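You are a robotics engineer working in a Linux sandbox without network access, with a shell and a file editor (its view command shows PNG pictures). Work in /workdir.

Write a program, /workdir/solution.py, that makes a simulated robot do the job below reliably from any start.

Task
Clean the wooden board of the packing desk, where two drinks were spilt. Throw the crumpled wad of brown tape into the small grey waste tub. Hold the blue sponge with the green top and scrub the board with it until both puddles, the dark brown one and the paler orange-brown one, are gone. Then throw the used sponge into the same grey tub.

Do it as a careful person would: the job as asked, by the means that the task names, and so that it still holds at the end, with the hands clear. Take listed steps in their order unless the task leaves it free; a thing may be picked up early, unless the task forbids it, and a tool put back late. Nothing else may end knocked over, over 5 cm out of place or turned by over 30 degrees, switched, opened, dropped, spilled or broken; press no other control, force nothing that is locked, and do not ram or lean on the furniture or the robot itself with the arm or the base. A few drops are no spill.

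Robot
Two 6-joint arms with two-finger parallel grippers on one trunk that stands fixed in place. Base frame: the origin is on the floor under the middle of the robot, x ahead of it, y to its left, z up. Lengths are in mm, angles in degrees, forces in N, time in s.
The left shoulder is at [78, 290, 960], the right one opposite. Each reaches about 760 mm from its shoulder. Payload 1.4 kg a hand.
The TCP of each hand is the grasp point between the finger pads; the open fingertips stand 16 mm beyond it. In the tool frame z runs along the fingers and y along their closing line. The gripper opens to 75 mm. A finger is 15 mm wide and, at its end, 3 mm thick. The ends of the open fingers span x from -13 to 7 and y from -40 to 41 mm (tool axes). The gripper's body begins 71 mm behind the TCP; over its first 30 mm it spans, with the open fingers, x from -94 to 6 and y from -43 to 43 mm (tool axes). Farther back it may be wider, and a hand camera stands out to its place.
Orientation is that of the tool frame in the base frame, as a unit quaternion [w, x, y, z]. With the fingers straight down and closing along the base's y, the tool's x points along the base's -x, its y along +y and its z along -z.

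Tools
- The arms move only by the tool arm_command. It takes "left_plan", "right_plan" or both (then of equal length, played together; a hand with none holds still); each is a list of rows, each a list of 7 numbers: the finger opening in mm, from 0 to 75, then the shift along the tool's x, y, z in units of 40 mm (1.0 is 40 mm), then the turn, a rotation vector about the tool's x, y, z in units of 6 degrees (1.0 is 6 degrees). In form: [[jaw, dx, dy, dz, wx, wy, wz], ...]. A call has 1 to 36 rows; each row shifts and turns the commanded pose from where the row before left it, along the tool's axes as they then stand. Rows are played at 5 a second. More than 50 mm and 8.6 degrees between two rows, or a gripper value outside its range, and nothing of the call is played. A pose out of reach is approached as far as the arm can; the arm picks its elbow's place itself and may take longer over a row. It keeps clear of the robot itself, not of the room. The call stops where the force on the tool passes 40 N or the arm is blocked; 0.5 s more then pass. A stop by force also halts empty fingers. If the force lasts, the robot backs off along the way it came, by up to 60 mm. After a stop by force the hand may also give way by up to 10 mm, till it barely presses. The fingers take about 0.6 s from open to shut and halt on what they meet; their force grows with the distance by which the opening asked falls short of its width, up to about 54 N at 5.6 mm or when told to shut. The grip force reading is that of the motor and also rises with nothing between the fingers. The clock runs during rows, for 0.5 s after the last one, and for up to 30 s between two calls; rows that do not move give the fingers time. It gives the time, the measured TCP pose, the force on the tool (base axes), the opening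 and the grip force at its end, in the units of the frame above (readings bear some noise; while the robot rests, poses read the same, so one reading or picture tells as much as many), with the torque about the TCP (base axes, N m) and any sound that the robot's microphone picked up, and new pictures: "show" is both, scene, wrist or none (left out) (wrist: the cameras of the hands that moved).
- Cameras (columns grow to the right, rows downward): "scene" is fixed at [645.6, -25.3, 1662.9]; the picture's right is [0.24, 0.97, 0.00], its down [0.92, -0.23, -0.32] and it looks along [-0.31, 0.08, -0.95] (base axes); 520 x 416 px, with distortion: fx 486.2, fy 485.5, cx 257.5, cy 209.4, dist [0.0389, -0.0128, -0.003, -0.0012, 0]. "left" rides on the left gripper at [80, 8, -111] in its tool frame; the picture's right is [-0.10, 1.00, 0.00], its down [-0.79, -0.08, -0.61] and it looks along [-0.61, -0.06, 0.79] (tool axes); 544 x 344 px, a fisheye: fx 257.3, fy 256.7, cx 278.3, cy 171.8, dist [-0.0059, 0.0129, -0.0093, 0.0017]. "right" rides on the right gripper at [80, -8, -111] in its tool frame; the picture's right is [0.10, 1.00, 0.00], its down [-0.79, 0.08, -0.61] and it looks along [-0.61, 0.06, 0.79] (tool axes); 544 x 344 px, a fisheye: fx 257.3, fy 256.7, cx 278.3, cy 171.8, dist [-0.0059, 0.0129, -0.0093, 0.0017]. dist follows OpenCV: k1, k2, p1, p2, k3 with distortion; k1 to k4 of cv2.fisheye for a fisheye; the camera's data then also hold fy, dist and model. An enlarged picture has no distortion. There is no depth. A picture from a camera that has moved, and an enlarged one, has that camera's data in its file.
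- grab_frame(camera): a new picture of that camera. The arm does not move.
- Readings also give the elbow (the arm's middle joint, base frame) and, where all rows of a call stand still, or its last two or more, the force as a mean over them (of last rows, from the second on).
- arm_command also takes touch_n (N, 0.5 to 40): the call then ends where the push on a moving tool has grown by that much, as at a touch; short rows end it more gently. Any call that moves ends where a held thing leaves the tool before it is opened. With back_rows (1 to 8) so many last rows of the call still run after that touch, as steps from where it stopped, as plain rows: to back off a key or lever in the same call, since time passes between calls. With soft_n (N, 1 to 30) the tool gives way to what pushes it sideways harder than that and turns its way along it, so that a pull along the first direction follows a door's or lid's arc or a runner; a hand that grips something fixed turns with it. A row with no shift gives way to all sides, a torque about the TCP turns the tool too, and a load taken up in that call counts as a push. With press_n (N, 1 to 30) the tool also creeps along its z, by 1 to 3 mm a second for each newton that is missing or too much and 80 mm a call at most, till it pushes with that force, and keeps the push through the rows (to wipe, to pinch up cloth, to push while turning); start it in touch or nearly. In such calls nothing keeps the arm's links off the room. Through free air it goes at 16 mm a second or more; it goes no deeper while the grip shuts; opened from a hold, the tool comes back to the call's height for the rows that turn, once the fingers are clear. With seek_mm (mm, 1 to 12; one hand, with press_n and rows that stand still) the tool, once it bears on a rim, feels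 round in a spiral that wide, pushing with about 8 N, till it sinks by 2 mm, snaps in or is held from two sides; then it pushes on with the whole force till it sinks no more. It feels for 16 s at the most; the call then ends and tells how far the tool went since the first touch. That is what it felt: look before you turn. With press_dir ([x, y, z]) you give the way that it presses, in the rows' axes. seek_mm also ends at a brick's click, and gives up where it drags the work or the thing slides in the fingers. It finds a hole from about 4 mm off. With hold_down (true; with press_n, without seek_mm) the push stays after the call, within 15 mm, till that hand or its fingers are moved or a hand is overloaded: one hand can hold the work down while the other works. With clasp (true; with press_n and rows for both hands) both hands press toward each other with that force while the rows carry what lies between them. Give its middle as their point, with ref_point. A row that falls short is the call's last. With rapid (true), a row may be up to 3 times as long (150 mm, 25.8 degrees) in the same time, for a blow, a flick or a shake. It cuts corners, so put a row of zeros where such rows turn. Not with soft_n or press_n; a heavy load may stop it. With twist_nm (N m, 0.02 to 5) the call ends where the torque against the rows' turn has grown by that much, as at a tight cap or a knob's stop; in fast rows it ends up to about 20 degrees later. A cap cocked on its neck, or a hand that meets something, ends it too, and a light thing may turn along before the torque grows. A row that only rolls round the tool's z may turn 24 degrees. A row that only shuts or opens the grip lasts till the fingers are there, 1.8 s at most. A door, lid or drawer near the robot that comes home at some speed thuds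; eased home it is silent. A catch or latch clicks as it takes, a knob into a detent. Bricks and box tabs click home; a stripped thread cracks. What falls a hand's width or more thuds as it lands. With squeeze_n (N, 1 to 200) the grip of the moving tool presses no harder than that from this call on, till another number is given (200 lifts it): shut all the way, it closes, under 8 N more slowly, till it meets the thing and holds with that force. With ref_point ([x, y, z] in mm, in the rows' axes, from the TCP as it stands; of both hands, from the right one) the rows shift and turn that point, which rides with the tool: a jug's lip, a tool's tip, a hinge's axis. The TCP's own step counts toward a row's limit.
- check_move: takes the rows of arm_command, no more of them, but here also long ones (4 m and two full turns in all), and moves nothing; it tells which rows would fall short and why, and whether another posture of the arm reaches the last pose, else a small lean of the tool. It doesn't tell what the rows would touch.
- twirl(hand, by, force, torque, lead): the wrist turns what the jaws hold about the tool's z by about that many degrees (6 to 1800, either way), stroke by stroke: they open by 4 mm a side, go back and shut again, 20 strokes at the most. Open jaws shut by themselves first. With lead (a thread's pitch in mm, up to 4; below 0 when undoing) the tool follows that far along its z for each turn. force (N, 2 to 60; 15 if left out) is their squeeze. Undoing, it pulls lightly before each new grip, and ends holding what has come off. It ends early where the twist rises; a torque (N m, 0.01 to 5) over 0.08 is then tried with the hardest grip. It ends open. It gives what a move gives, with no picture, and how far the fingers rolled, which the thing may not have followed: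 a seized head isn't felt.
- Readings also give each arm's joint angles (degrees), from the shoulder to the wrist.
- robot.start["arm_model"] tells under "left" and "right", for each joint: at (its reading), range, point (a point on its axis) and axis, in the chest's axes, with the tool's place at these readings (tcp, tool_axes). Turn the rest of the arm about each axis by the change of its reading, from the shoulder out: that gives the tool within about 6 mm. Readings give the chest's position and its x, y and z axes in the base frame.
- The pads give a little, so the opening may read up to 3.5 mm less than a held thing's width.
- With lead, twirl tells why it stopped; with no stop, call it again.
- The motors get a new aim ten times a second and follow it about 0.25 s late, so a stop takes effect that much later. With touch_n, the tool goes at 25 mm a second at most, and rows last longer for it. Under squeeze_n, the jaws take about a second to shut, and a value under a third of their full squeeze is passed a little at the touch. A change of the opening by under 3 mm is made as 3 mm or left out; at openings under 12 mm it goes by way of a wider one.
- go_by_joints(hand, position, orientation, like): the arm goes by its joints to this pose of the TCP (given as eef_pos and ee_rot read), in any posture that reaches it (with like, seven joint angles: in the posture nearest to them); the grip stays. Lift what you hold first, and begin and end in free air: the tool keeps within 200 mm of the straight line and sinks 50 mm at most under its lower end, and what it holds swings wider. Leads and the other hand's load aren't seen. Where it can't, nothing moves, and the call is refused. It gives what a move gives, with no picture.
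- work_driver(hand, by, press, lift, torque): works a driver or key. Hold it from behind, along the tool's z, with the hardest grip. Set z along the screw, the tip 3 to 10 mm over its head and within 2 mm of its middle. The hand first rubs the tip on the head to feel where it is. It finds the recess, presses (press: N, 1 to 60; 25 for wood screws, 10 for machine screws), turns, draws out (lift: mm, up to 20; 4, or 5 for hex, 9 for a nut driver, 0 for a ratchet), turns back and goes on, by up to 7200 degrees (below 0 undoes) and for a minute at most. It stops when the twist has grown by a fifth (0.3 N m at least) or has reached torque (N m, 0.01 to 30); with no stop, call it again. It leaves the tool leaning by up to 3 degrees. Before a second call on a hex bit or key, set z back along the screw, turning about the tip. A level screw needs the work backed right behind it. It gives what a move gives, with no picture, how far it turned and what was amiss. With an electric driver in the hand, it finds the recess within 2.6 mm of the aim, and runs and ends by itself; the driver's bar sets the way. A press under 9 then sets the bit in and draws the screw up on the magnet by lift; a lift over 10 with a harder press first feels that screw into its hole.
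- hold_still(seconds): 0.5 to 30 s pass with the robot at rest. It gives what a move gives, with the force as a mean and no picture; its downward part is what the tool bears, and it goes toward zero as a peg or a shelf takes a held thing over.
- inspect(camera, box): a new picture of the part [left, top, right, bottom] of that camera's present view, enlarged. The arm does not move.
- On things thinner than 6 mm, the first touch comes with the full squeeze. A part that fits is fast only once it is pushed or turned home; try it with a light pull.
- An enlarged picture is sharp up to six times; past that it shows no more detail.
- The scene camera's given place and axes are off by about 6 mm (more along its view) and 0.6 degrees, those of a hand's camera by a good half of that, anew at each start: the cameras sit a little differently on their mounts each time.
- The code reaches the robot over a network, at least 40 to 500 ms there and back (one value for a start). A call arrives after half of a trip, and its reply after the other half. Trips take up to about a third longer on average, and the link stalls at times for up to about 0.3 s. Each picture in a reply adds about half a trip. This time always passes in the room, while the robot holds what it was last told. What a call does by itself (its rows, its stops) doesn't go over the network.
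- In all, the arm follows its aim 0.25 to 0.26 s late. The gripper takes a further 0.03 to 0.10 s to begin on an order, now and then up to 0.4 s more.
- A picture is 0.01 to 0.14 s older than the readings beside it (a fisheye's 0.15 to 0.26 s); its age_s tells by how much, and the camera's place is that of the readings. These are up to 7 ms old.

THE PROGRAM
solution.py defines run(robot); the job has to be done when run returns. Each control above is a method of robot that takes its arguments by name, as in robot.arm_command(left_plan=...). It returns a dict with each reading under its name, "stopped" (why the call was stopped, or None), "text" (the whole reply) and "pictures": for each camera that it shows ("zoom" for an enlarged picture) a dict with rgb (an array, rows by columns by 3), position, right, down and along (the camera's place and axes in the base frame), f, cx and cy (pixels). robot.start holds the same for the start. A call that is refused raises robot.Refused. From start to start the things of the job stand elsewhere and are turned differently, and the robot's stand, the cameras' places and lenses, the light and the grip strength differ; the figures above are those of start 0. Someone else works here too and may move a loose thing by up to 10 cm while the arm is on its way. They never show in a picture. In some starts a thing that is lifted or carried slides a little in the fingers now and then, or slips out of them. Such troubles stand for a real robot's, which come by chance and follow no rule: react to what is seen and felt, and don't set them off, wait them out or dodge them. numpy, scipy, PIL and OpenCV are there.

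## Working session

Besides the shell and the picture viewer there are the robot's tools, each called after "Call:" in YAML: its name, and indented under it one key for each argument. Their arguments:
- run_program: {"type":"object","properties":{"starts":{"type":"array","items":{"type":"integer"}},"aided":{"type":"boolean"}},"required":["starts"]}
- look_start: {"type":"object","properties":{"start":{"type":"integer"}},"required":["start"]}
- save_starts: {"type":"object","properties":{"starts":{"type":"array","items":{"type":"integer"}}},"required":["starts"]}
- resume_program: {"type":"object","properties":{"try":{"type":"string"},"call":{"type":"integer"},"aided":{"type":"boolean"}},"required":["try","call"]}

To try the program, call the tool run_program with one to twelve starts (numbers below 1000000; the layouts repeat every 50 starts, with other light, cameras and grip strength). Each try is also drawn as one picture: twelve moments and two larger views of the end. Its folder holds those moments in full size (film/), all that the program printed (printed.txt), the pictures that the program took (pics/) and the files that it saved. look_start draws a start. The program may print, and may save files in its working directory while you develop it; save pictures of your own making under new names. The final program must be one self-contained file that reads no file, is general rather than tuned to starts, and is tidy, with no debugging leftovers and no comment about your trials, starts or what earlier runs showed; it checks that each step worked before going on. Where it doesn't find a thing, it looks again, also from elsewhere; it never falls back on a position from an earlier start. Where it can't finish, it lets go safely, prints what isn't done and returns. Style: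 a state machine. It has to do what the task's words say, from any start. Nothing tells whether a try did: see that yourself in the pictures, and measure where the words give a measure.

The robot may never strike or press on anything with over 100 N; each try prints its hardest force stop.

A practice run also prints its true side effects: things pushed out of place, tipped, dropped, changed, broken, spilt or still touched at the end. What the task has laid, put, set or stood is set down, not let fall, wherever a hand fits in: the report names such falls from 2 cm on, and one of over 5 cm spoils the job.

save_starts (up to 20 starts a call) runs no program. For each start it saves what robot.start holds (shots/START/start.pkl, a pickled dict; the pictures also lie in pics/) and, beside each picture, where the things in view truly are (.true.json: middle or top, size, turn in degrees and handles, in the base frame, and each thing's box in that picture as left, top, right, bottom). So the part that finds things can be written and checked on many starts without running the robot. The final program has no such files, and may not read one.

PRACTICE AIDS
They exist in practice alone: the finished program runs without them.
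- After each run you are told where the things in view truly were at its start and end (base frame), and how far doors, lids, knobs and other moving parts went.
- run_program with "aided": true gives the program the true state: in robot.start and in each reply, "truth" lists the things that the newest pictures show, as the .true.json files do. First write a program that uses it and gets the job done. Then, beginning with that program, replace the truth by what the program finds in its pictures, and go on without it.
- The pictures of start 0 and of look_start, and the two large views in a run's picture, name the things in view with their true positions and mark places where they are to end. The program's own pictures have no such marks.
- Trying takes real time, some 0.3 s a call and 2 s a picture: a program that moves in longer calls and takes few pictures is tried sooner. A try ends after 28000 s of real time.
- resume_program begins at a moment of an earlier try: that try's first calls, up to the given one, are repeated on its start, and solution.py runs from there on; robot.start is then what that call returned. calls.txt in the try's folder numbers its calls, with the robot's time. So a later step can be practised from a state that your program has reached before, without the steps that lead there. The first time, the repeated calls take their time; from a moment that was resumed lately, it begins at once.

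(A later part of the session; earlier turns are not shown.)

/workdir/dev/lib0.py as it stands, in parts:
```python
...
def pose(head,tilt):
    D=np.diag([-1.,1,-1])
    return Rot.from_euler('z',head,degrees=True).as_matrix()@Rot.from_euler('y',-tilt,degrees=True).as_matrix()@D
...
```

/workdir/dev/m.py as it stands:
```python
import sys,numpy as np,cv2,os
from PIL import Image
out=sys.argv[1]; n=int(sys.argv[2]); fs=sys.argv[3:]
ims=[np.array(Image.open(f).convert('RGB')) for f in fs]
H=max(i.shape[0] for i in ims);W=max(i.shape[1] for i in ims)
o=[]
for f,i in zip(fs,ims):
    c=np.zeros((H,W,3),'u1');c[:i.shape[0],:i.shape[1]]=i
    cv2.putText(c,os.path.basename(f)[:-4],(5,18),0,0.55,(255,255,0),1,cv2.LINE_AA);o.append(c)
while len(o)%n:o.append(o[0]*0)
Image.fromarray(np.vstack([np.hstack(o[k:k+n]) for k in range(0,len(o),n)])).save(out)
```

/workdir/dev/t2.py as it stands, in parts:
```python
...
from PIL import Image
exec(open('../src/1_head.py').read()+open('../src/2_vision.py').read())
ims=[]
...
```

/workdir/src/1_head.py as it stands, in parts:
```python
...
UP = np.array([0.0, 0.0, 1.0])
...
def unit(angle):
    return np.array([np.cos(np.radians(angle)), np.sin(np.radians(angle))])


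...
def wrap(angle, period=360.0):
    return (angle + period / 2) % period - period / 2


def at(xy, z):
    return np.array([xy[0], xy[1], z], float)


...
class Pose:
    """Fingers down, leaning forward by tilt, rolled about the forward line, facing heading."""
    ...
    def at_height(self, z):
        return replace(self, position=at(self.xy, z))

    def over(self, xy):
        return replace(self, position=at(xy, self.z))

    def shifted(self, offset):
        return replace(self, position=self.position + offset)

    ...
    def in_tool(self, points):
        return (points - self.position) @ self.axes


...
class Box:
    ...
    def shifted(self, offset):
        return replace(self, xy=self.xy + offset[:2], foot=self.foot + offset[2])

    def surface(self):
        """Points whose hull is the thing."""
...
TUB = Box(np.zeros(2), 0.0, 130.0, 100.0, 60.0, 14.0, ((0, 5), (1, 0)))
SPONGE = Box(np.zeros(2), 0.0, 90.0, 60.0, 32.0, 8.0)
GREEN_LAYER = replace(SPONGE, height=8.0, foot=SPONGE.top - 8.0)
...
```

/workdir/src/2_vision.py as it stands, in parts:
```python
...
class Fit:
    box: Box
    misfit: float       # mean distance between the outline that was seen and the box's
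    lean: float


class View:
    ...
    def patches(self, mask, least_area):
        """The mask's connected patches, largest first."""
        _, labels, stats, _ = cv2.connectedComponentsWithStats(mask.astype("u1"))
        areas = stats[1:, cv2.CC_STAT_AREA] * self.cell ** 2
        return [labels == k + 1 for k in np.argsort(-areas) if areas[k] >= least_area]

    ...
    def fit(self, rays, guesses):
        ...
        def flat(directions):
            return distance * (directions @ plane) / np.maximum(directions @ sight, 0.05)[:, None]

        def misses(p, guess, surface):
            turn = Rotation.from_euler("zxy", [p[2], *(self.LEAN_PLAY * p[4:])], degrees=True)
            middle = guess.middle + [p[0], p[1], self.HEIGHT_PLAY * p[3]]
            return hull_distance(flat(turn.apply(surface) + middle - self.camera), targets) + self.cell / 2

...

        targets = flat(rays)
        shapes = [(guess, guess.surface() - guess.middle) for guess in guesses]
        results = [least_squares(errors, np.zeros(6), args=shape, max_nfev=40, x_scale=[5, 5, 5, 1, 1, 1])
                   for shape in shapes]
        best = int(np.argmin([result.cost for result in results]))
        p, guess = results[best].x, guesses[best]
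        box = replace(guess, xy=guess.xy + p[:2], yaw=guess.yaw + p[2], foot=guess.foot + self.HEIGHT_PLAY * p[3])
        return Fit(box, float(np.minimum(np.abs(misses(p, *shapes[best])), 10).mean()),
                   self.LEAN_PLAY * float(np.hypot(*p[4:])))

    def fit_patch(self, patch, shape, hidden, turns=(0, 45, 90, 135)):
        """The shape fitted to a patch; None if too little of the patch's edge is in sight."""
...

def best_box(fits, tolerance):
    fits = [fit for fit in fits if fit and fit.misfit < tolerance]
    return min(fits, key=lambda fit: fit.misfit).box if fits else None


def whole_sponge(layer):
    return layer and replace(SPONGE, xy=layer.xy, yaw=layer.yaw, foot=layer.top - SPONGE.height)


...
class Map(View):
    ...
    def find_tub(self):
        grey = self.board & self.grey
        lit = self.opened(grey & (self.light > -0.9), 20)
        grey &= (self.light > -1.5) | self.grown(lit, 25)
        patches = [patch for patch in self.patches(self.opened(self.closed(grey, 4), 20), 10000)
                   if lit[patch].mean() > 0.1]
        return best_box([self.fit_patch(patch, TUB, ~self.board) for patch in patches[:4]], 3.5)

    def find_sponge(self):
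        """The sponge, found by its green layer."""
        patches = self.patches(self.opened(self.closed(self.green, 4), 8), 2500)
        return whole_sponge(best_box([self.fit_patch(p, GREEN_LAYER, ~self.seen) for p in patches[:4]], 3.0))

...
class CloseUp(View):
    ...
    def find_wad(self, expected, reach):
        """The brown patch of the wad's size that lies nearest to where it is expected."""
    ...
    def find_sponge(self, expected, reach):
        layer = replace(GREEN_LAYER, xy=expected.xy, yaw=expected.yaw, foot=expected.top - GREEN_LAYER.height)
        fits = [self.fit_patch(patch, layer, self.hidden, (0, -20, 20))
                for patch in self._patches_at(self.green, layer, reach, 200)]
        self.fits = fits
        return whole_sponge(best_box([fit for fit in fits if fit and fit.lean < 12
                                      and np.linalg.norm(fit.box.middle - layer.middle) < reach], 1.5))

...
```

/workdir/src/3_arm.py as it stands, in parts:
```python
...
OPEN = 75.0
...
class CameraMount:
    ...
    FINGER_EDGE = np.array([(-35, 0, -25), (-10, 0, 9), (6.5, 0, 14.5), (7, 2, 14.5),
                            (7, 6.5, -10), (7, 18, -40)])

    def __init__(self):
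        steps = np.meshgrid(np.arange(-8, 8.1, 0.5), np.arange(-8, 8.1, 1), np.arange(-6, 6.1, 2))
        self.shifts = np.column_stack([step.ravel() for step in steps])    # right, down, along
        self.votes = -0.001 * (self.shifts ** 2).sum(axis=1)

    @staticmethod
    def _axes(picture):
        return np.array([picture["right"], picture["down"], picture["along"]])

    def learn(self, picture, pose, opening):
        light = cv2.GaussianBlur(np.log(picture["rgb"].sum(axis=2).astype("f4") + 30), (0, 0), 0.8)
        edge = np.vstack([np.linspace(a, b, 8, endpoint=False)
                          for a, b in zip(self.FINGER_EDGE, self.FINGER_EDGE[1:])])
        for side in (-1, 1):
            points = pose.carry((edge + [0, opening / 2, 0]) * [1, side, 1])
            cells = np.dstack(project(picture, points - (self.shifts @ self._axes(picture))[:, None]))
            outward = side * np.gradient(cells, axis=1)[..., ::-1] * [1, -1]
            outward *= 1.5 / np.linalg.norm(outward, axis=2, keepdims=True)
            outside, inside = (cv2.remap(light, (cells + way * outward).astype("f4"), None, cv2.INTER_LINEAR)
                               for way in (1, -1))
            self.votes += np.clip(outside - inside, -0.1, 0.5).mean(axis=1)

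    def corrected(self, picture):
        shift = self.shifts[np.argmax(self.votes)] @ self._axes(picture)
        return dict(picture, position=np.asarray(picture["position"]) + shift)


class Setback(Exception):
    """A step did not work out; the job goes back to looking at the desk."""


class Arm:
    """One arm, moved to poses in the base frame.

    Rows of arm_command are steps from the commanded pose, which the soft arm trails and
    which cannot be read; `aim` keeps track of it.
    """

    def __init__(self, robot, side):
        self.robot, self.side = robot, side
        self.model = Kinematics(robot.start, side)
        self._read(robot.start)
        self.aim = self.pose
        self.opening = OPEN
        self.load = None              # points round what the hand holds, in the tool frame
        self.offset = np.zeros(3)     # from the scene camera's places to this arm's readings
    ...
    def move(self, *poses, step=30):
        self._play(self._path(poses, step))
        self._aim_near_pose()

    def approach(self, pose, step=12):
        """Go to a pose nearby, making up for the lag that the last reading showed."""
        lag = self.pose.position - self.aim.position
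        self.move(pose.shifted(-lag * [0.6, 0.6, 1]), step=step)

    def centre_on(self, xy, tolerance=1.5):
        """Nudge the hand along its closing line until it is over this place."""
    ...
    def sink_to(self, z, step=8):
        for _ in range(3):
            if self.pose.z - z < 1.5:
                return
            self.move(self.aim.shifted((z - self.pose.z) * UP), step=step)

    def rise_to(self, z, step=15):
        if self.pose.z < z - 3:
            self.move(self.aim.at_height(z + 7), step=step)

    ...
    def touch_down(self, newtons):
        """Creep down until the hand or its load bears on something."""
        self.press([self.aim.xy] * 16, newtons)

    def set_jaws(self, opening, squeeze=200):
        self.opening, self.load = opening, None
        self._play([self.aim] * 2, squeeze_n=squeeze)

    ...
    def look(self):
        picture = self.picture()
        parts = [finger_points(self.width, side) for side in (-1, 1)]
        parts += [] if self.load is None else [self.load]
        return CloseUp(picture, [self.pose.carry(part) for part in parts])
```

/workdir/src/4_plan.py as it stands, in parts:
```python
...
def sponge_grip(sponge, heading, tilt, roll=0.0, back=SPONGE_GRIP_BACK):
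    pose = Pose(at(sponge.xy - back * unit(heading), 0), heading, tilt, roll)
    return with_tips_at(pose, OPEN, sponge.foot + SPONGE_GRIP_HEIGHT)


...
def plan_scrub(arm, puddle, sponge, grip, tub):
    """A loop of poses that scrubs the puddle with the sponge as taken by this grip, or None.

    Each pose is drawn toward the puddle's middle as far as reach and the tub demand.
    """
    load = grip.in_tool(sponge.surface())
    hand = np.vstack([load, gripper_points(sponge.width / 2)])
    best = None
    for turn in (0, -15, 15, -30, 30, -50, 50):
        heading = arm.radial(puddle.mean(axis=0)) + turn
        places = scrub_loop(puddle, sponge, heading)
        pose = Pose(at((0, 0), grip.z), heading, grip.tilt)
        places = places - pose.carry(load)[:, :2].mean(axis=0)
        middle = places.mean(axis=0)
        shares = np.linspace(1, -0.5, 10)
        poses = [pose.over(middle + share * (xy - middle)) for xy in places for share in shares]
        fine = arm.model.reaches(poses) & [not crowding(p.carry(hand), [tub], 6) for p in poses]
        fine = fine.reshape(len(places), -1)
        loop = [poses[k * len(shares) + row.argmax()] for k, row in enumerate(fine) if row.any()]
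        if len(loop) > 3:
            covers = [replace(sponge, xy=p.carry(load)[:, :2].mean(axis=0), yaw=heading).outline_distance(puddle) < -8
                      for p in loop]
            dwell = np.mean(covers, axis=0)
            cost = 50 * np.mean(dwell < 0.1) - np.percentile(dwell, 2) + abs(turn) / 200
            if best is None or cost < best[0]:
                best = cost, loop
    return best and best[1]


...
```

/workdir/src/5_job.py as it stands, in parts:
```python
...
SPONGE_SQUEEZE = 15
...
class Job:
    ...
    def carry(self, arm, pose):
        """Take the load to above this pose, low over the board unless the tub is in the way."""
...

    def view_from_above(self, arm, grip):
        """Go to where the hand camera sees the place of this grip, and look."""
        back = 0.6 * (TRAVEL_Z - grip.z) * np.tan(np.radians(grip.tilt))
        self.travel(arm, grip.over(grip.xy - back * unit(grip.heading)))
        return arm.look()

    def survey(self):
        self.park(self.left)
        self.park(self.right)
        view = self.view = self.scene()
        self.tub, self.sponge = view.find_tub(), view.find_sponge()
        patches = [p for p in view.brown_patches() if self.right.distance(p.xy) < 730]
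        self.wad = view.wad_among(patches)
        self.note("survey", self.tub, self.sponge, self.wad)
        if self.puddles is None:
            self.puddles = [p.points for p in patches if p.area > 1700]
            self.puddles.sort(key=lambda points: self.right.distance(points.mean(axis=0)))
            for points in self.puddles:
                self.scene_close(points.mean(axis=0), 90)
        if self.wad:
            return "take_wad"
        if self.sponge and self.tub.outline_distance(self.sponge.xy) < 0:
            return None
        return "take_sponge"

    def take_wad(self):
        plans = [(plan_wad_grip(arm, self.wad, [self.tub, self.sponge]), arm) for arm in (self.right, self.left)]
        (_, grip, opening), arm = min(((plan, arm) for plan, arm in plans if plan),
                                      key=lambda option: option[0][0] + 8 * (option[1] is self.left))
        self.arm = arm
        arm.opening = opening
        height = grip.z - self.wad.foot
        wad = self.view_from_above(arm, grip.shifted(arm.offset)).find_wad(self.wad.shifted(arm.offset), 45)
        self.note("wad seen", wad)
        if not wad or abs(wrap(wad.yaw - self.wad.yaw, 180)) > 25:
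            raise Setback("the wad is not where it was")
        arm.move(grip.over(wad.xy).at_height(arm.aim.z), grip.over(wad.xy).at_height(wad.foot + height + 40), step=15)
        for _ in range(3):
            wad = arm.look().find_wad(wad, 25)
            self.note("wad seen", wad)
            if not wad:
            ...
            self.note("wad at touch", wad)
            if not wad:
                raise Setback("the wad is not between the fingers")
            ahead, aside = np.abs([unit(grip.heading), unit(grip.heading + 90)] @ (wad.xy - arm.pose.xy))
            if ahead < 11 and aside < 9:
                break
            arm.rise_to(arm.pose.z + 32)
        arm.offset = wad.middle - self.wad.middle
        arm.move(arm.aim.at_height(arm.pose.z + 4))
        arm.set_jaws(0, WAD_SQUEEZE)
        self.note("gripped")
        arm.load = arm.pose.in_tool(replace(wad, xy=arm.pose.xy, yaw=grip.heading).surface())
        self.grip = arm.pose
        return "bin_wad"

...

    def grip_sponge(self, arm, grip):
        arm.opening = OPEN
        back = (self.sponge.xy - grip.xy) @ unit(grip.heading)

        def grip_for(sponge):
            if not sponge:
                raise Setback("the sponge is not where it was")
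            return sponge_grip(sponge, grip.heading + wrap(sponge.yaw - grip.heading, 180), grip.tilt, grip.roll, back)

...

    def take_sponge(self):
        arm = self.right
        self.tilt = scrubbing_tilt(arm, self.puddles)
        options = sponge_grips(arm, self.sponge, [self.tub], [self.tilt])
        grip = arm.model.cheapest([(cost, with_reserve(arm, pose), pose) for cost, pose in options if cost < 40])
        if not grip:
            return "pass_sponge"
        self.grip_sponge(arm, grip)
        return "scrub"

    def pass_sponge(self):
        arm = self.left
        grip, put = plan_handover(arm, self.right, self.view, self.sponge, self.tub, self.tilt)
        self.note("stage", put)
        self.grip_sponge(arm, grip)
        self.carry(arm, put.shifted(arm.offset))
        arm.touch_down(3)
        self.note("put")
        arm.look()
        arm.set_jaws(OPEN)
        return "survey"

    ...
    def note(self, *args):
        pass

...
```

View /workdir/view/a.png

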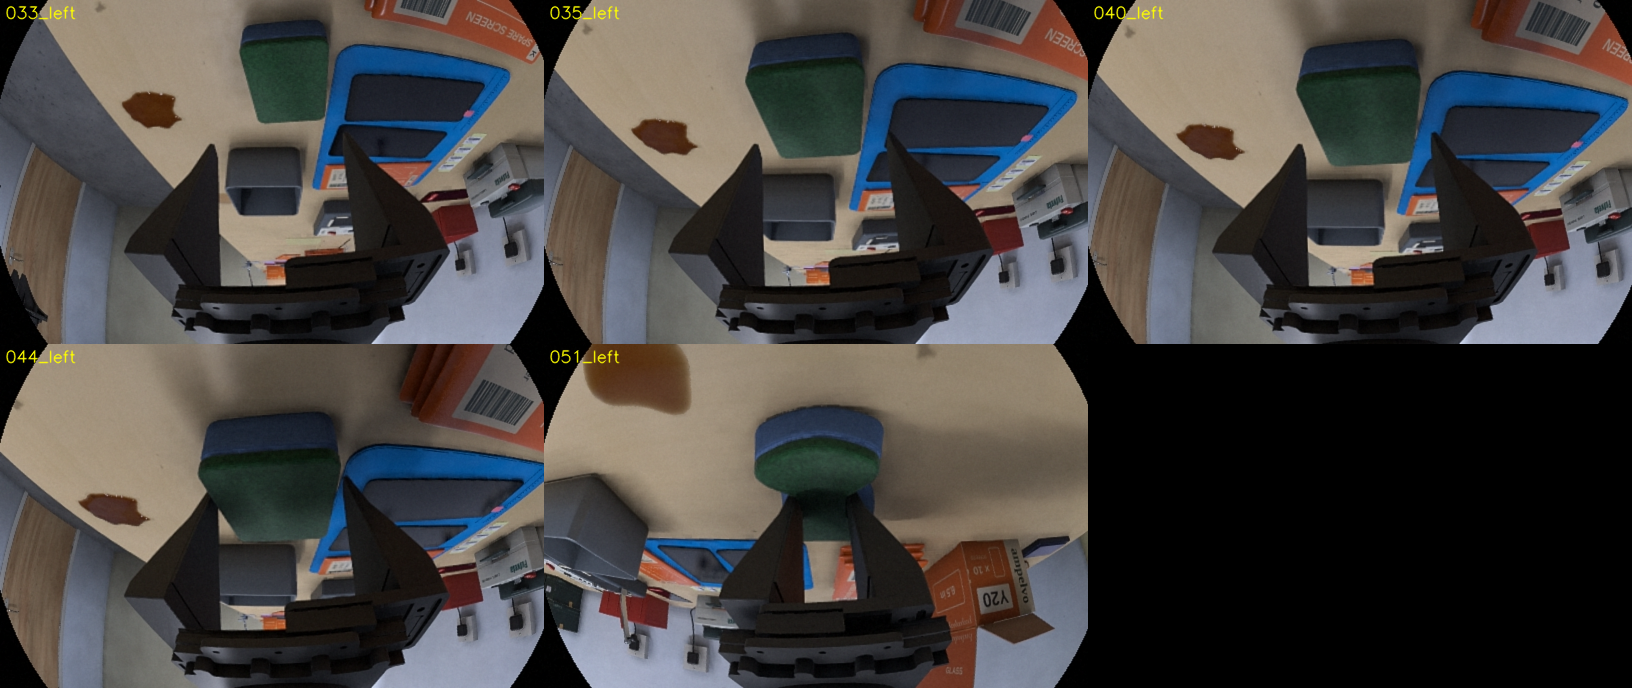

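```bash
cd /workdir; ls runs/009_start4/film; python3 - <<'EOF'
from PIL import Image
import glob
im=Image.open('runs/009_start4/film.png');print(im.size)
im.crop((0,400,1280,1000)).save('view/a.png')
EOF
```

```text
00_0s.png
01_7s.png
02_12s.png
03_23s.png
04_36s.png
05_41s.png
06_47s.png
07_52s.png
08_63s.png
09_75s.png
10_82s.png
11_83s.png
(1280, 1000)
```

View /workdir/view/a.png

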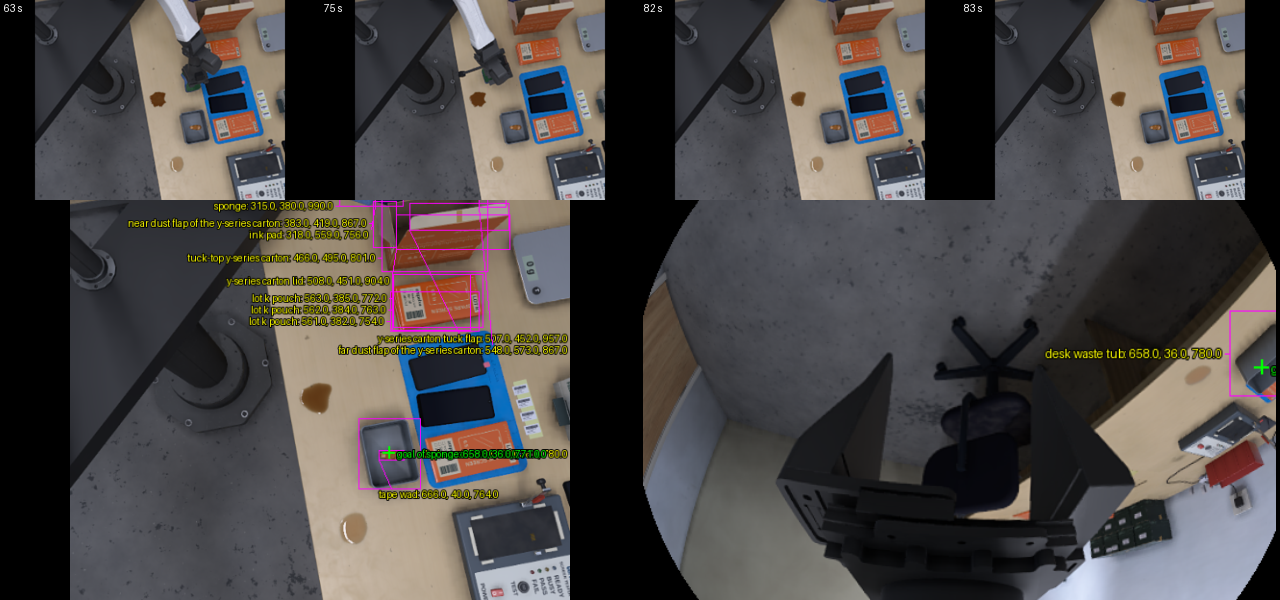

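```bash
cd /workdir; cat > solution.py <<'EOF'
import numpy as np
from scipy.spatial.transform import Rotation
def run(robot):
    r=robot.start
    w,x,y,z=r['left_ee_rot'];R=Rotation.from_quat([x,y,z,w]).as_matrix()
    up=(R.T@[0,0,1]/40)
    def go(rows,**k):
        r=robot.arm_command(left_plan=rows,show='wrist',**k)
        print(r['left_eef_pos'],r['left_grip_width'],r['left_grip_force'],r['left_force'],r['stopped'],[t.get('corners') for t in r['truth'] if t['name']=='sponge'])
    go([[75,0,0,0,0,0,0]]*2,squeeze_n=200)
    for d in (15,10,15,30,30):
        go([[75,*(up*d).tolist(),0,0,0]])
EOF
```

```text
(no output)
```

Call:
resume_program:
  try: "runs/009_start4"
  call: 39
  aided: true

```text
start 4: the program ran to its end; ended at 81 s after 6 calls; force stops 0; side effects: none; picture: runs/010_start4/film.png
truly, at the start (base frame, mm): tape wad middle [581.0, -93.0, 760.0], turned -143.0 degrees; desk waste tub middle [658.0, 36.0, 780.0], turned 45.0 degrees; sponge middle [535.0, 200.0, 766.0]; near dust flap of the y-series carton middle [383.0, 419.0, 867.0], turned to 142.0 degrees (shut 0.0, open 150.0); y-series carton tuck flap middle [507.0, 452.0, 957.0], turned to 18.0 degrees (shut 4.0, open 90.0); y-series carton lid middle [508.0, 451.0, 904.0], turned to 100.0 degrees (shut 0.0, open 175.0)
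truly, at the end (base frame, mm): tape wad middle [666.0, 40.0, 764.0], turned -145.0 degrees; desk waste tub middle [658.0, 36.0, 780.0], turned 45.0 degrees; sponge middle [455.0, 185.0, 766.0]; near dust flap of the y-series carton middle [383.0, 419.0, 867.0], turned to 142.0 degrees (shut 0.0, open 150.0); lot k pouch middle [563.0, 385.0, 772.0]; lot k pouch middle [562.0, 384.0, 763.0]; lot k pouch middle [561.0, 382.0, 754.0]; filmed phone screen middle [665.0, 276.0, 754.0], turned -41.0 degrees; protective film middle [667.0, 278.0, 756.0], its own corners [[587.0, 239.0, 756.0], [639.0, 194.0, 756.0], [742.0, 313.0, 756.0], [690.0, 358.0, 756.0]], 100% lying open; y-series carton lid middle [508.0, 451.0, 904.0], turned to 100.0 degrees (shut 0.0, open 175.0); y-series carton tuck flap middle [507.0, 452.0, 957.0], turned to 18.0 degrees (shut 4.0, open 90.0); bare phone screen middle [726.0, 210.0, 754.0], turned -48.0 degrees; silicone work mat middle [739.0, 216.0, 751.0], turned -44.0 degrees; tuck-top y-series carton middle [466.0, 495.0, 801.0], turned -47.0 degrees; lot h pouch middle [806.0, 144.0, 756.0]; far dust flap of the y-series carton middle [548.0, 573.0, 867.0], turned to 142.0 degrees (shut 0.0, open 150.0)
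truly, parts that move: near dust flap of the y-series carton turns from 0 (shut) to 150 (open) degrees: 142 at the start, 142 to 142 on the way, 142 at the end; y-series carton tuck flap turns from 4 (shut) to 90 (open) degrees: 18 at the start, 18 to 18 on the way, 18 at the end; y-series carton lid turns from 0 (shut) to 175 (open) degrees: 100 at the start, 100 to 100 on the way, 100 at the end; far dust flap of the y-series carton turns from 0 (shut) to 150 (open) degrees: 142 at the start, 142 to 142 on the way, 142 at the end; contact bar turns from 0 (shut) to 110 (open) degrees: 110 at the start, 110 to 110 on the way, 110 at the end
[450.8, 173.2, 781.2] 74.9 0.1 [-0.4, 0.9, 1.3] None [[[508.0, 199.0, 753.0], [462.0, 237.0, 753.0], [405.0, 168.0, 753.0], [451.0, 130.0, 753.0]]]
[444.9, 175.5, 783.4] 74.9 0.0 [3.4, -1.4, -3.7] None [[[507.0, 199.0, 767.0], [462.0, 238.0, 779.0], [403.0, 170.0, 779.0], [448.0, 131.0, 753.0]]]
[446.0, 174.7, 793.5] 74.9 0.1 [1.0, -0.5, -4.0] None [[[507.0, 199.0, 767.0], [462.0, 238.0, 779.0], [403.0, 170.0, 753.0], [449.0, 131.0, 779.0]]]
[447.0, 174.6, 808.0] 74.9 0.1 [0.7, 0.1, -2.4] None [[[507.0, 199.0, 767.0], [462.0, 238.0, 779.0], [403.0, 170.0, 753.0], [448.0, 131.0, 779.0]]]
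[448.3, 174.0, 838.9] 74.9 0.2 [-0.5, 0.8, -1.8] None [[[507.0, 199.0, 767.0], [462.0, 238.0, 779.0], [403.0, 170.0, 753.0], [448.0, 131.0, 779.0]]]
[448.7, 172.4, 867.6] 74.9 0.0 [-0.9, 0.5, -1.0] None [[[507.0, 199.0, 767.0], [462.0, 238.0, 779.0], [403.0, 170.0, 753.0], [448.0, 131.0, 779.0]]]
```

```bash
cd /workdir; cat > solution.py <<'EOF'
def run(robot):
    r=robot.arm_command(left_plan=[[75,0,0,0,0,0,0]],show='both')
    print(r['left_eef_pos'],r['left_grip_width'],r['left_grip_force'],r['left_force'],r['stopped'],[t for t in r['truth'] if t['name']=='sponge'])
    robot.inspect(camera='left',box=[150,0,400,250])
EOF
sed -n 36,43p runs/009_start4/calls.txt
```

```text
36 64.6 s arm_command
37 68.6 s arm_command
38 72.5 s arm_command
39 73.4 s arm_command
40 75.1 s arm_command
41 77.3 s arm_command
42 82.4 s arm_command
43 82.6 s grab_frame
```

Call:
resume_program:
  try: "runs/009_start4"
  call: 41
  aided: true

```text
start 4: the program ran to its end; ended at 79 s after 2 calls; force stops 0; side effects: sponge is still touched; picture: runs/011_start4/film.png
truly, at the start (base frame, mm): tape wad middle [581.0, -93.0, 760.0], turned -143.0 degrees; desk waste tub middle [658.0, 36.0, 780.0], turned 45.0 degrees; sponge middle [535.0, 200.0, 766.0]; near dust flap of the y-series carton middle [383.0, 419.0, 867.0], turned to 142.0 degrees (shut 0.0, open 150.0); y-series carton tuck flap middle [507.0, 452.0, 957.0], turned to 18.0 degrees (shut 4.0, open 90.0); y-series carton lid middle [508.0, 451.0, 904.0], turned to 100.0 degrees (shut 0.0, open 175.0)
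truly, at the end (base frame, mm): tape wad middle [666.0, 40.0, 764.0], turned -145.0 degrees; desk waste tub middle [658.0, 36.0, 780.0], turned 45.0 degrees; sponge middle [463.0, 180.0, 823.0]; near dust flap of the y-series carton middle [383.0, 419.0, 867.0], turned to 142.0 degrees (shut 0.0, open 150.0); lot k pouch middle [563.0, 385.0, 772.0]; lot k pouch middle [562.0, 384.0, 763.0]; lot k pouch middle [561.0, 382.0, 754.0]; filmed phone screen middle [665.0, 276.0, 754.0], turned -41.0 degrees; protective film middle [667.0, 278.0, 756.0], its own corners [[587.0, 239.0, 756.0], [639.0, 194.0, 756.0], [742.0, 313.0, 756.0], [690.0, 358.0, 756.0]], 100% lying open; y-series carton lid middle [508.0, 451.0, 904.0], turned to 100.0 degrees (shut 0.0, open 175.0); y-series carton tuck flap middle [507.0, 452.0, 957.0], turned to 18.0 degrees (shut 4.0, open 90.0); bare phone screen middle [726.0, 210.0, 754.0], turned -48.0 degrees; silicone work mat middle [739.0, 216.0, 751.0], turned -44.0 degrees; tuck-top y-series carton middle [466.0, 495.0, 801.0], turned -47.0 degrees; lot h pouch middle [806.0, 144.0, 756.0]; far dust flap of the y-series carton middle [548.0, 573.0, 867.0], turned to 142.0 degrees (shut 0.0, open 150.0)
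truly, parts that move: near dust flap of the y-series carton turns from 0 (shut) to 150 (open) degrees: 142 at the start, 142 to 142 on the way, 142 at the end; y-series carton tuck flap turns from 4 (shut) to 90 (open) degrees: 18 at the start, 18 to 18 on the way, 18 at the end; y-series carton lid turns from 0 (shut) to 175 (open) degrees: 100 at the start, 100 to 100 on the way, 100 at the end; far dust flap of the y-series carton turns from 0 (shut) to 150 (open) degrees: 142 at the start, 142 to 142 on the way, 142 at the end
[447.6, 175.5, 864.0] 74.9 0.1 [-0.2, 0.1, -2.8] None [{'name': 'sponge', 'centre': [463.0, 180.0, 823.0], 'corners': [[517.0, 191.0, 820.0], [469.0, 235.0, 824.0], [409.0, 169.0, 826.0], [456.0, 125.0, 822.0]], 'top_z': 849.0}]
```

```bash
cd /workdir; python3 dev/m.py view/a.png 3 $(ls runs/010_start4/pics/*_left.png | tail -n 6 | head -n 3) $(ls runs/011_start4/pics/*.png | tail -n 3)
```

```text
(no output)
```

View /workdir/view/a.png

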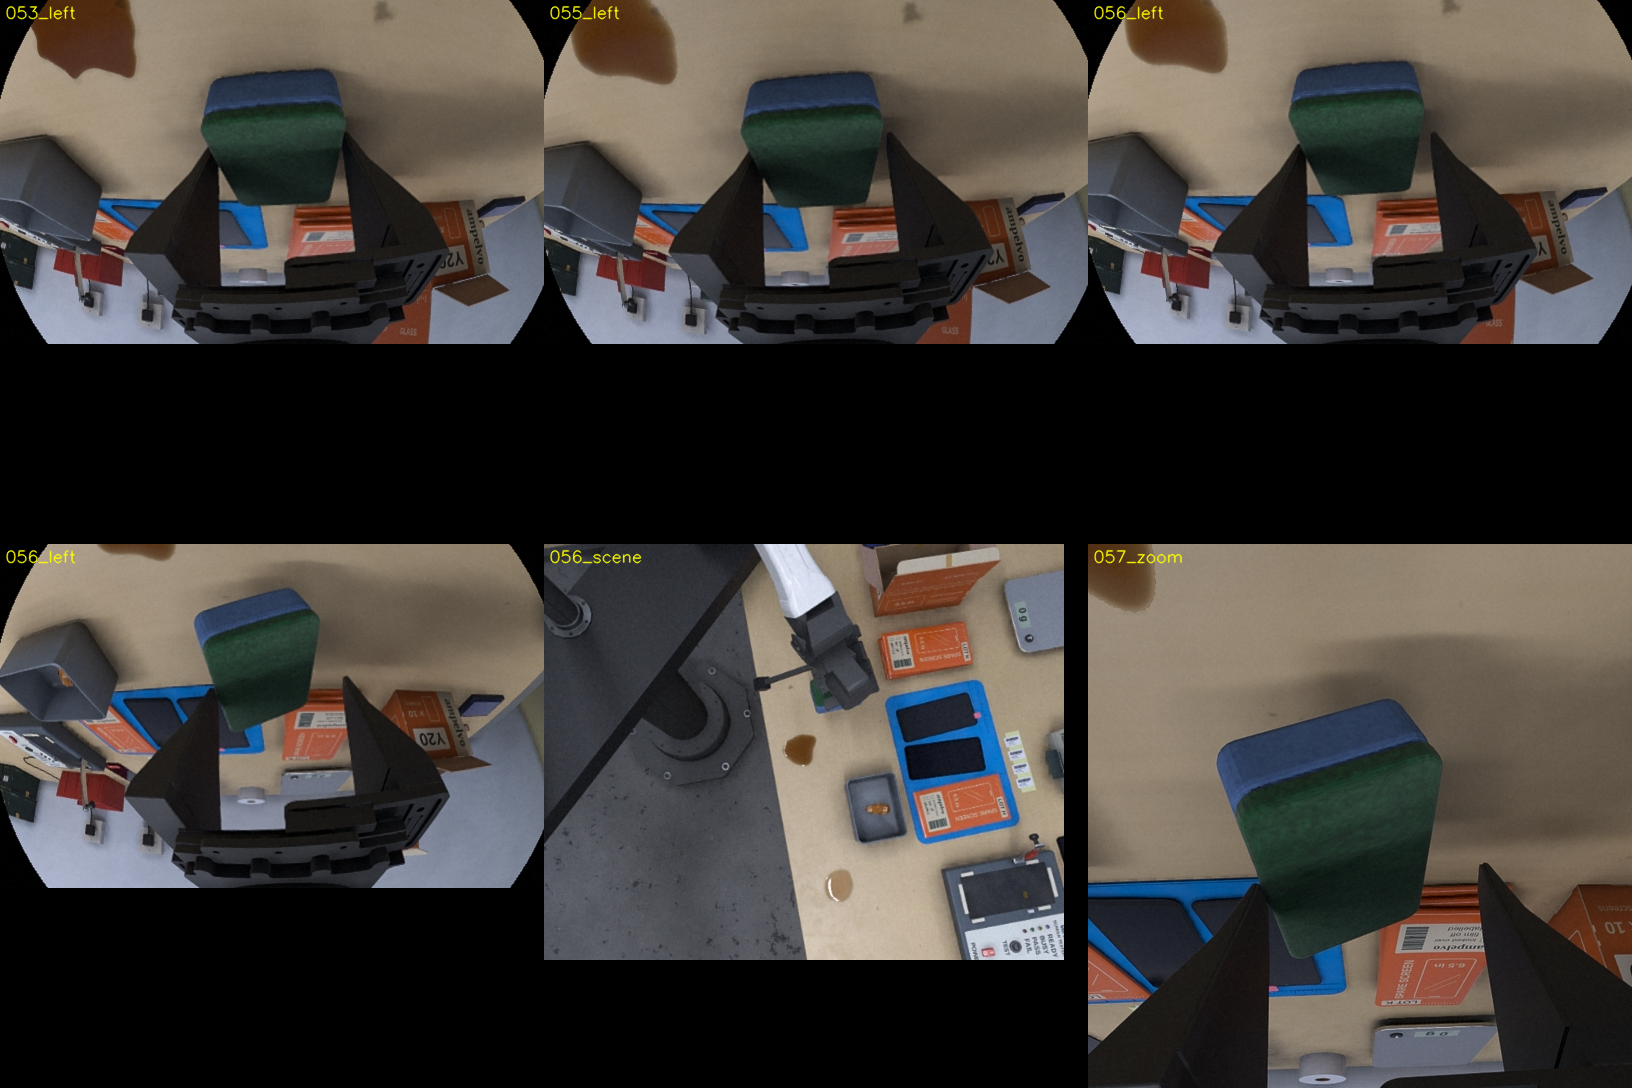

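```bash
cd /workdir; python3 - <<'EOF'
s=open('src/2_vision.py').read()
s=s.replace('''    lean: float

''','''    upright: np.ndarray     # the direction in which the box is seen to stand

    @property
    def lean(self):
        return float(np.degrees(np.arccos(min(1.0, self.upright[2]))))

''',1)
s=s.replace('''        def misses(p, guess, surface):
            turn = Rotation.from_euler("zxy", [p[2], *(self.LEAN_PLAY * p[4:])], degrees=True)
''','''        def turn(p):
            return Rotation.from_euler("zxy", [p[2], *(self.LEAN_PLAY * p[4:])], degrees=True)

        def misses(p, guess, surface):
''').replace("flat(turn.apply(surface)","flat(turn(p).apply(surface)")
s=s.replace('''        return Fit(box, float(np.minimum(np.abs(misses(p, *shapes[best])), 10).mean()),
                   self.LEAN_PLAY * float(np.hypot(*p[4:])))''','''        return Fit(box, float(np.minimum(np.abs(misses(p, *shapes[best])), 10).mean()), turn(p).apply(UP))''')
s=s.replace('''def best_box(fits, tolerance):
    fits = [fit for fit in fits if fit and fit.misfit < tolerance]
    return min(fits, key=lambda fit: fit.misfit).box if fits else None


def whole_sponge(layer):
    return layer and replace(SPONGE, xy=layer.xy, yaw=layer.yaw, foot=layer.top - SPONGE.height)
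''','''def best_fit(fits, tolerance):
    return min((fit for fit in fits if fit and fit.misfit < tolerance), key=lambda fit: fit.misfit, default=None)


def sponge_under(layer):
    return replace(SPONGE, xy=layer.xy, yaw=layer.yaw, foot=layer.top - SPONGE.height)
''')
s=s.replace("        return best_box([self.fit_patch(patch, TUB, ~self.board) for patch in patches[:4]], 3.5)","        fit = best_fit([self.fit_patch(patch, TUB, ~self.board) for patch in patches[:4]], 3.5)\n        return fit and fit.box")
s=s.replace("        return whole_sponge(best_box([self.fit_patch(p, GREEN_LAYER, ~self.seen) for p in patches[:4]], 3.0))","        fit = best_fit([self.fit_patch(patch, GREEN_LAYER, ~self.seen) for patch in patches[:4]], 3.0)\n        return fit and sponge_under(fit.box)")
s=s.replace('''        return whole_sponge(best_box([fit for fit in fits if fit and fit.lean < 12
                                      and np.linalg.norm(fit.box.middle - layer.middle) < reach], 1.5))''','''        fit = best_fit([fit for fit in fits if fit and fit.lean < 12
                        and np.linalg.norm(fit.box.middle - layer.middle) < reach], 1.5)
        return fit and replace(fit, box=sponge_under(fit.box))''')
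open('src/2_vision.py','w').write(s)

s=open('src/3_arm.py').read()
s=s.replace('''    def set_jaws(''','''    def ease_off(self):
        """Stop bearing down, without lifting."""
        self.move(self.aim.at_height(self.pose.z + 6), step=6)

    def set_jaws(''')
open('src/3_arm.py','w').write(s)

s=open('src/5_job.py').read()
s=s.replace("        arm.move(arm.aim.at_height(arm.pose.z + 4))\n","        arm.ease_off()\n")
a=s.index('    def grip_sponge(');b=s.index('    def take_sponge(')
s=s[:a]+'''    @staticmethod
    def sight_sponge(arm, expected, grip, back, reach):
        """Look at the sponge; gives it and the grip on it, as they will read once the hand is down.

        The hand leans some degrees from its reading, so the sponge is seen to lean and seems
        to drift as the hand comes down.
        """
        view = arm.look()
        fit = view.find_sponge(expected, reach)
        arm.fits = view.fits
        if not fit:
            raise Setback("the sponge is not where it was")
        drift = (arm.pose.z - fit.box.top) * fit.upright[:2]
        sponge = replace(fit.box, xy=fit.box.xy + drift)
        heading = grip.heading + wrap(sponge.yaw - grip.heading, 180)
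        roll = -np.degrees(fit.upright[:2] @ unit(heading + 90))
        return sponge, sponge_grip(sponge, heading, grip.tilt, grip.roll + roll, back)

    def grip_sponge(self, arm, planned):
        arm.opening = OPEN
        back = (self.sponge.xy - planned.xy) @ unit(planned.heading)
        self.go_to_view(arm, planned.shifted(arm.offset))
        sponge, grip = self.sight_sponge(arm, self.sponge.shifted(arm.offset), planned, back, 45)
        self.note("sponge seen", arm.fits, grip)
        arm.move(grip.at_height(arm.aim.z), grip.shifted(32 * UP), step=15)
        sponge, grip = self.sight_sponge(arm, sponge, planned, back, 20)
        self.note("sponge seen", arm.fits, grip)
        arm.approach(grip.shifted(29 * UP))
        arm.centre_on(grip.xy)
        arm.sink_to(grip.z)
        view = arm.look()
        view.find_sponge(sponge, 20)
        self.note("down", view.fits, grip)
        arm.offset = sponge.middle - self.sponge.middle
        arm.set_jaws(0, SPONGE_SQUEEZE)
        self.note("gripped")
        self.grip, self.held = arm.pose, sponge
        arm.load = arm.pose.in_tool(sponge.surface())

'''+s[b:]
s=s.replace('def view_from_above(','def go_to_view(').replace('''"""Go to where the hand camera sees the place of this grip, and look."""''','''"""Go to where the hand camera sees the place of this grip."""''').replace("        return arm.look()\n\n    def survey","\n    def survey")
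s=s.replace("        wad = self.view_from_above(arm, grip.shifted(arm.offset)).find_wad(","        self.go_to_view(arm, grip.shifted(arm.offset))\n        wad = arm.look().find_wad(")
s=s.replace('''        self.carry(arm, put.shifted(arm.offset))
        arm.touch_down(3)
        self.note("put")
        arm.look()
        arm.set_jaws(OPEN)
''','''        self.carry(arm, replace(put.shifted(arm.offset), roll=self.grip.roll))
        arm.touch_down(3)
        self.note("put")
        arm.ease_off()
        self.note("eased")
        arm.set_jaws(OPEN)
        arm.look()
        self.note("opened")
        arm.rise_to(arm.pose.z + 35, step=5)
        arm.look()
        self.note("risen")
''')
open('src/5_job.py','w').write(s)
s=open('src/4_plan.py').read()
s=s.replace("pose = Pose(at((0, 0), grip.z), heading, grip.tilt)","pose = replace(grip.over((0, 0)), heading=heading)")
open('src/4_plan.py','w').write(s)
EOF
sh dev/build.sh
```

```text
(no output)
```

Call:
run_program:
  starts: [4]
  aided: true

```text
start 4: the program crashed; ended at 142 s after 66 calls; force stops 0; side effects: sponge is still touched; picture: runs/012_start4/film.png
truly, at the start (base frame, mm): tape wad middle [581.0, -93.0, 760.0], turned -143.0 degrees; desk waste tub middle [658.0, 36.0, 780.0], turned 45.0 degrees; sponge middle [535.0, 200.0, 766.0]; near dust flap of the y-series carton middle [383.0, 419.0, 867.0], turned to 142.0 degrees (shut 0.0, open 150.0); y-series carton tuck flap middle [507.0, 452.0, 957.0], turned to 18.0 degrees (shut 4.0, open 90.0); y-series carton lid middle [508.0, 451.0, 904.0], turned to 100.0 degrees (shut 0.0, open 175.0)
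truly, at the end (base frame, mm): tape wad middle [639.0, 29.0, 764.0], turned -154.0 degrees; desk waste tub middle [658.0, 36.0, 780.0], turned 45.0 degrees; sponge middle [267.0, -448.0, 985.0]; near dust flap of the y-series carton middle [383.0, 419.0, 867.0], turned to 142.0 degrees (shut 0.0, open 150.0); y-series carton tuck flap middle [507.0, 452.0, 957.0], turned to 18.0 degrees (shut 4.0, open 90.0); y-series carton lid middle [508.0, 451.0, 904.0], turned to 100.0 degrees (shut 0.0, open 175.0); tuck-top y-series carton middle [466.0, 495.0, 801.0], turned -47.0 degrees; ink pad middle [318.0, 559.0, 756.0], turned -45.0 degrees; far dust flap of the y-series carton middle [548.0, 573.0, 867.0], turned to 142.0 degrees (shut 0.0, open 150.0); rubber stamp middle [382.0, 622.0, 789.0], turned -45.0 degrees; lot k pouch middle [563.0, 385.0, 772.0]; lot k pouch middle [562.0, 384.0, 763.0]; lot k pouch middle [561.0, 382.0, 754.0]
truly, parts that move: near dust flap of the y-series carton turns from 0 (shut) to 150 (open) degrees: 142 at the start, 142 to 142 on the way, 142 at the end; y-series carton tuck flap turns from 4 (shut) to 90 (open) degrees: 18 at the start, 18 to 18 on the way, 18 at the end; y-series carton lid turns from 0 (shut) to 175 (open) degrees: 100 at the start, 100 to 100 on the way, 100 at the end; far dust flap of the y-series carton turns from 0 (shut) to 150 (open) degrees: 142 at the start, 142 to 142 on the way, 142 at the end; contact bar turns from 0 (shut) to 110 (open) degrees: 110 at the start, 110 to 110 on the way, 110 at the end
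Traceback (most recent call last):
  File "solution.py", line 1216, in run
    Job(Spy(robot)).run()
    ~~~~~~~~~~~~~~~~~~~^^
  File "solution.py", line 1169, in run
    state = getattr(self, state)()
  File "solution.py", line 1108, in take_sponge
    grip = arm.model.cheapest([(cost, with_reserve(arm, pose), pose) for cost, pose in options if cost < 40])
                                                                                       ^^^^^^^
  File "solution.py", line 823, in sponge_grips
    turn = wrap(sponge.yaw + half_turn - arm.radial(sponge.xy))
                ^^^^^^^^^^
AttributeError: 'NoneType' object has no attribute 'yaw'
```

```bash
cd /workdir; tail -n +13 runs/012_start4/log.txt | cut -c1-330;  P=runs/012_start4/pics; ls $P | grep png | tr '\n' ' '
```

```text
#23 t42 STATE take_sponge 
#23 t42 STATE pass_sponge 
#23 t42 stage Pose([448.2 167.4 777.5] [50.3 25.   0. ]) |r [ 266.6 -441.9 1004.1] [-30.1  12.3  -0. ] w75.0 F[ 0.4 -0.6  0.1]
#25 t48 sponge seen <Box([532.4 206.3] yaw -40 foot 779.4) m0.31 l3.8> Pose([529.6 205.  784.1] [-39.9  25.    2. ]) |l [508.5 216.  868.5] [-41.2  25.    0.4] w75.0 F[-1.6 -1.3  0.4] T:sponge[535. 200. 766.]
#27 t51 sponge seen <Box([532.1 202.9] yaw -40 foot 778.6) m0.26 l3.7> Pose([528.2 204.7 783.3] [-40.2  25.    1.9]) |l [531.  205.8 820.1] [-39.9  25.5   2.2] w75.0 F[-0.6  0.4  1.9] T:sponge[535. 200. 766.]
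#31 t55 down <Box([533.7 198.9] yaw -41 foot 775.3) m0.31 l2.0> Pose([528.2 204.7 783.3] [-40.2  25.    1.9]) |l [530.6 204.7 782.4] [-40.1  25.5   2.1] w75.0 F[ 0.3 -0.3  1.3] T:sponge[535. 200. 766.]
#32 t60 gripped |l [532.6 203.9 783.1] [-40.   26.    2.4] w28.9 F[3.6 1.3 3.1] T:sponge[538. 202. 767.]
#35 t70 put |l [452.  170.4 788. ] [50.1 25.   1.5] w26.0 F[-0.4 -0.5  5.3] T:sponge[456. 181. 768.]
#36 t71 eased |l [450.2 170.8 790.1] [50.1 24.9  1.8] w26.0 F[ 1.8 -0.2 -1. ] T:sponge[455. 182. 769.]
#38 t73 opened |l [448.1 171.9 790. ] [50.  24.7  2.4] w75.0 F[-1.   0.  -1.2] T:sponge[454. 182. 766.]
#40 t77 risen |l [446.5 173.3 824.7] [50.  24.4  3.1] w75.0 F[-0.7  0.5 -2.1] T:sponge[455. 179. 766.]
#40 t77 STATE survey 
#43 t84 survey Box([656.5  33.9] yaw -45 foot 750.0) Box([455.2 177.6] yaw 52 foot 750.0) None |l [ 300.1  390.5 1026.4] [20.2 17.9  0.1] w75.0 F[-2.8 -2.6 -3.6]
#43 t84 STATE take_sponge 
#45 t90 sponge seen <Box([449.4 163.7] yaw 52 foot 765.2) m0.30 l5.2> Pose([451.2 165.6 767.5] [52.5 46.   0.2]) |r [409.1 119.9 867.3] [50.6 45.5  0.1] w75.0 F[-3.  -3.8 -0.5]
#47 t94 sponge seen <Box([454.6 163.9] yaw 51 foot 767.8) m0.34 l5.3> Pose([452.8 162.3 770.3] [51.3 46.  -0.5]) |r [449.  166.7 815.2] [52.2 46.7  0.2] w75.0 F[0.1 1.1 2. ] T:sponge[455. 179. 766.]
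#51 t98 down <Box([419.1 120.7] yaw 51 foot 756.0) m4.11 l1.7> Pose([452.8 162.3 770.3] [51.3 46.  -0.5]) |r [452.7 163.4 770.1] [51.3 46.5 -0.4] w75.0 F[-1.9 -0.6  2.1] T:sponge[455. 179. 766.]
#52 t104 gripped |r [456.  166.1 773.2] [51.4 47.6 -0.4] w29.8 F[-2.5 -2.1  2.4] T:sponge[457. 182. 768.]
#52 t104 STATE scrub 
#57 t113 down [461.3  49.9] 12 [53.6 58.3] |r [466.3  42.5 772.6] [40.3 49.5 -0.3] w27.0 F[-2.1 -2.3  5.1] T:sponge[470.  56. 768.]
#60 t124 rubbed |r [501.1  61.8 762.9] [39.6 59.8 -0.9] w27.2 F[4.2 1.  4.1] T:sponge[508.  73. 766.]
  !! 62 stopped in row 2 (right hand): the arm was blocked; the commanded pose is now the measured one
#62 t133 SETBACK the right arm stopped: stopped in row 2 (right hand): the arm was blocked; the commanded pose is now the measured one |r [483.9  57.1 773. ] [39.2 67.  -0.3] w26.8 F[ 1.7  1.1 -0.7] T:sponge[491.  70. 776.]
#62 t133 STATE survey 
#66 t142 survey Box([656.3  33. ] yaw -44 foot 750.0) None None |r [ 269.1 -439.  1003.3] [-29.9  11.8  -0.8] w45.4 F[-3.7  3.3 -5.1] T:sponge[ 267. -448.  985.]
#66 t142 STATE take_sponge 
000_left.png 000_right.png 000_scene.png 004_scene.png 005_zoom.png 006_zoom.png 009_right.png 011_right.png 015_right.png 023_right.png 024_zoom.png 030_scene.png 032_left.png 035_left.png 040_left.png 050_left.png 052_left.png 057_scene.png 060_right.png 062_right.png 067_right.png 072_right.png 075_zoom.png 076_right.png 087_scene.png 
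```

```bash
cd /workdir; P=runs/012_start4/pics; ls runs/012_start4/film; python3 dev/m.py view/a.png 3 $P/062_right.png $P/067_right.png $P/072_right.png $P/076_right.png $P/075_zoom.png runs/012_start4/film/09*.png;  sed -n 52,64p runs/012_start4/calls.txt
```

```text
00_0s.png
01_6s.png
02_24s.png
03_36s.png
04_42s.png
05_60s.png
06_71s.png
07_84s.png
08_95s.png
09_113s.png
10_142s.png
11_142s.png
52 103.9 s arm_command
53 105.7 s arm_command
54 107.8 s arm_command
55 108.8 s arm_command
56 112.8 s arm_command
57 113.1 s inspect
58 114.1 s arm_command
59 122.2 s arm_command
60 123.5 s arm_command
61 131.5 s arm_command
62 133.1 s arm_command
63 134.5 s arm_command
64 136.6 s arm_command
```

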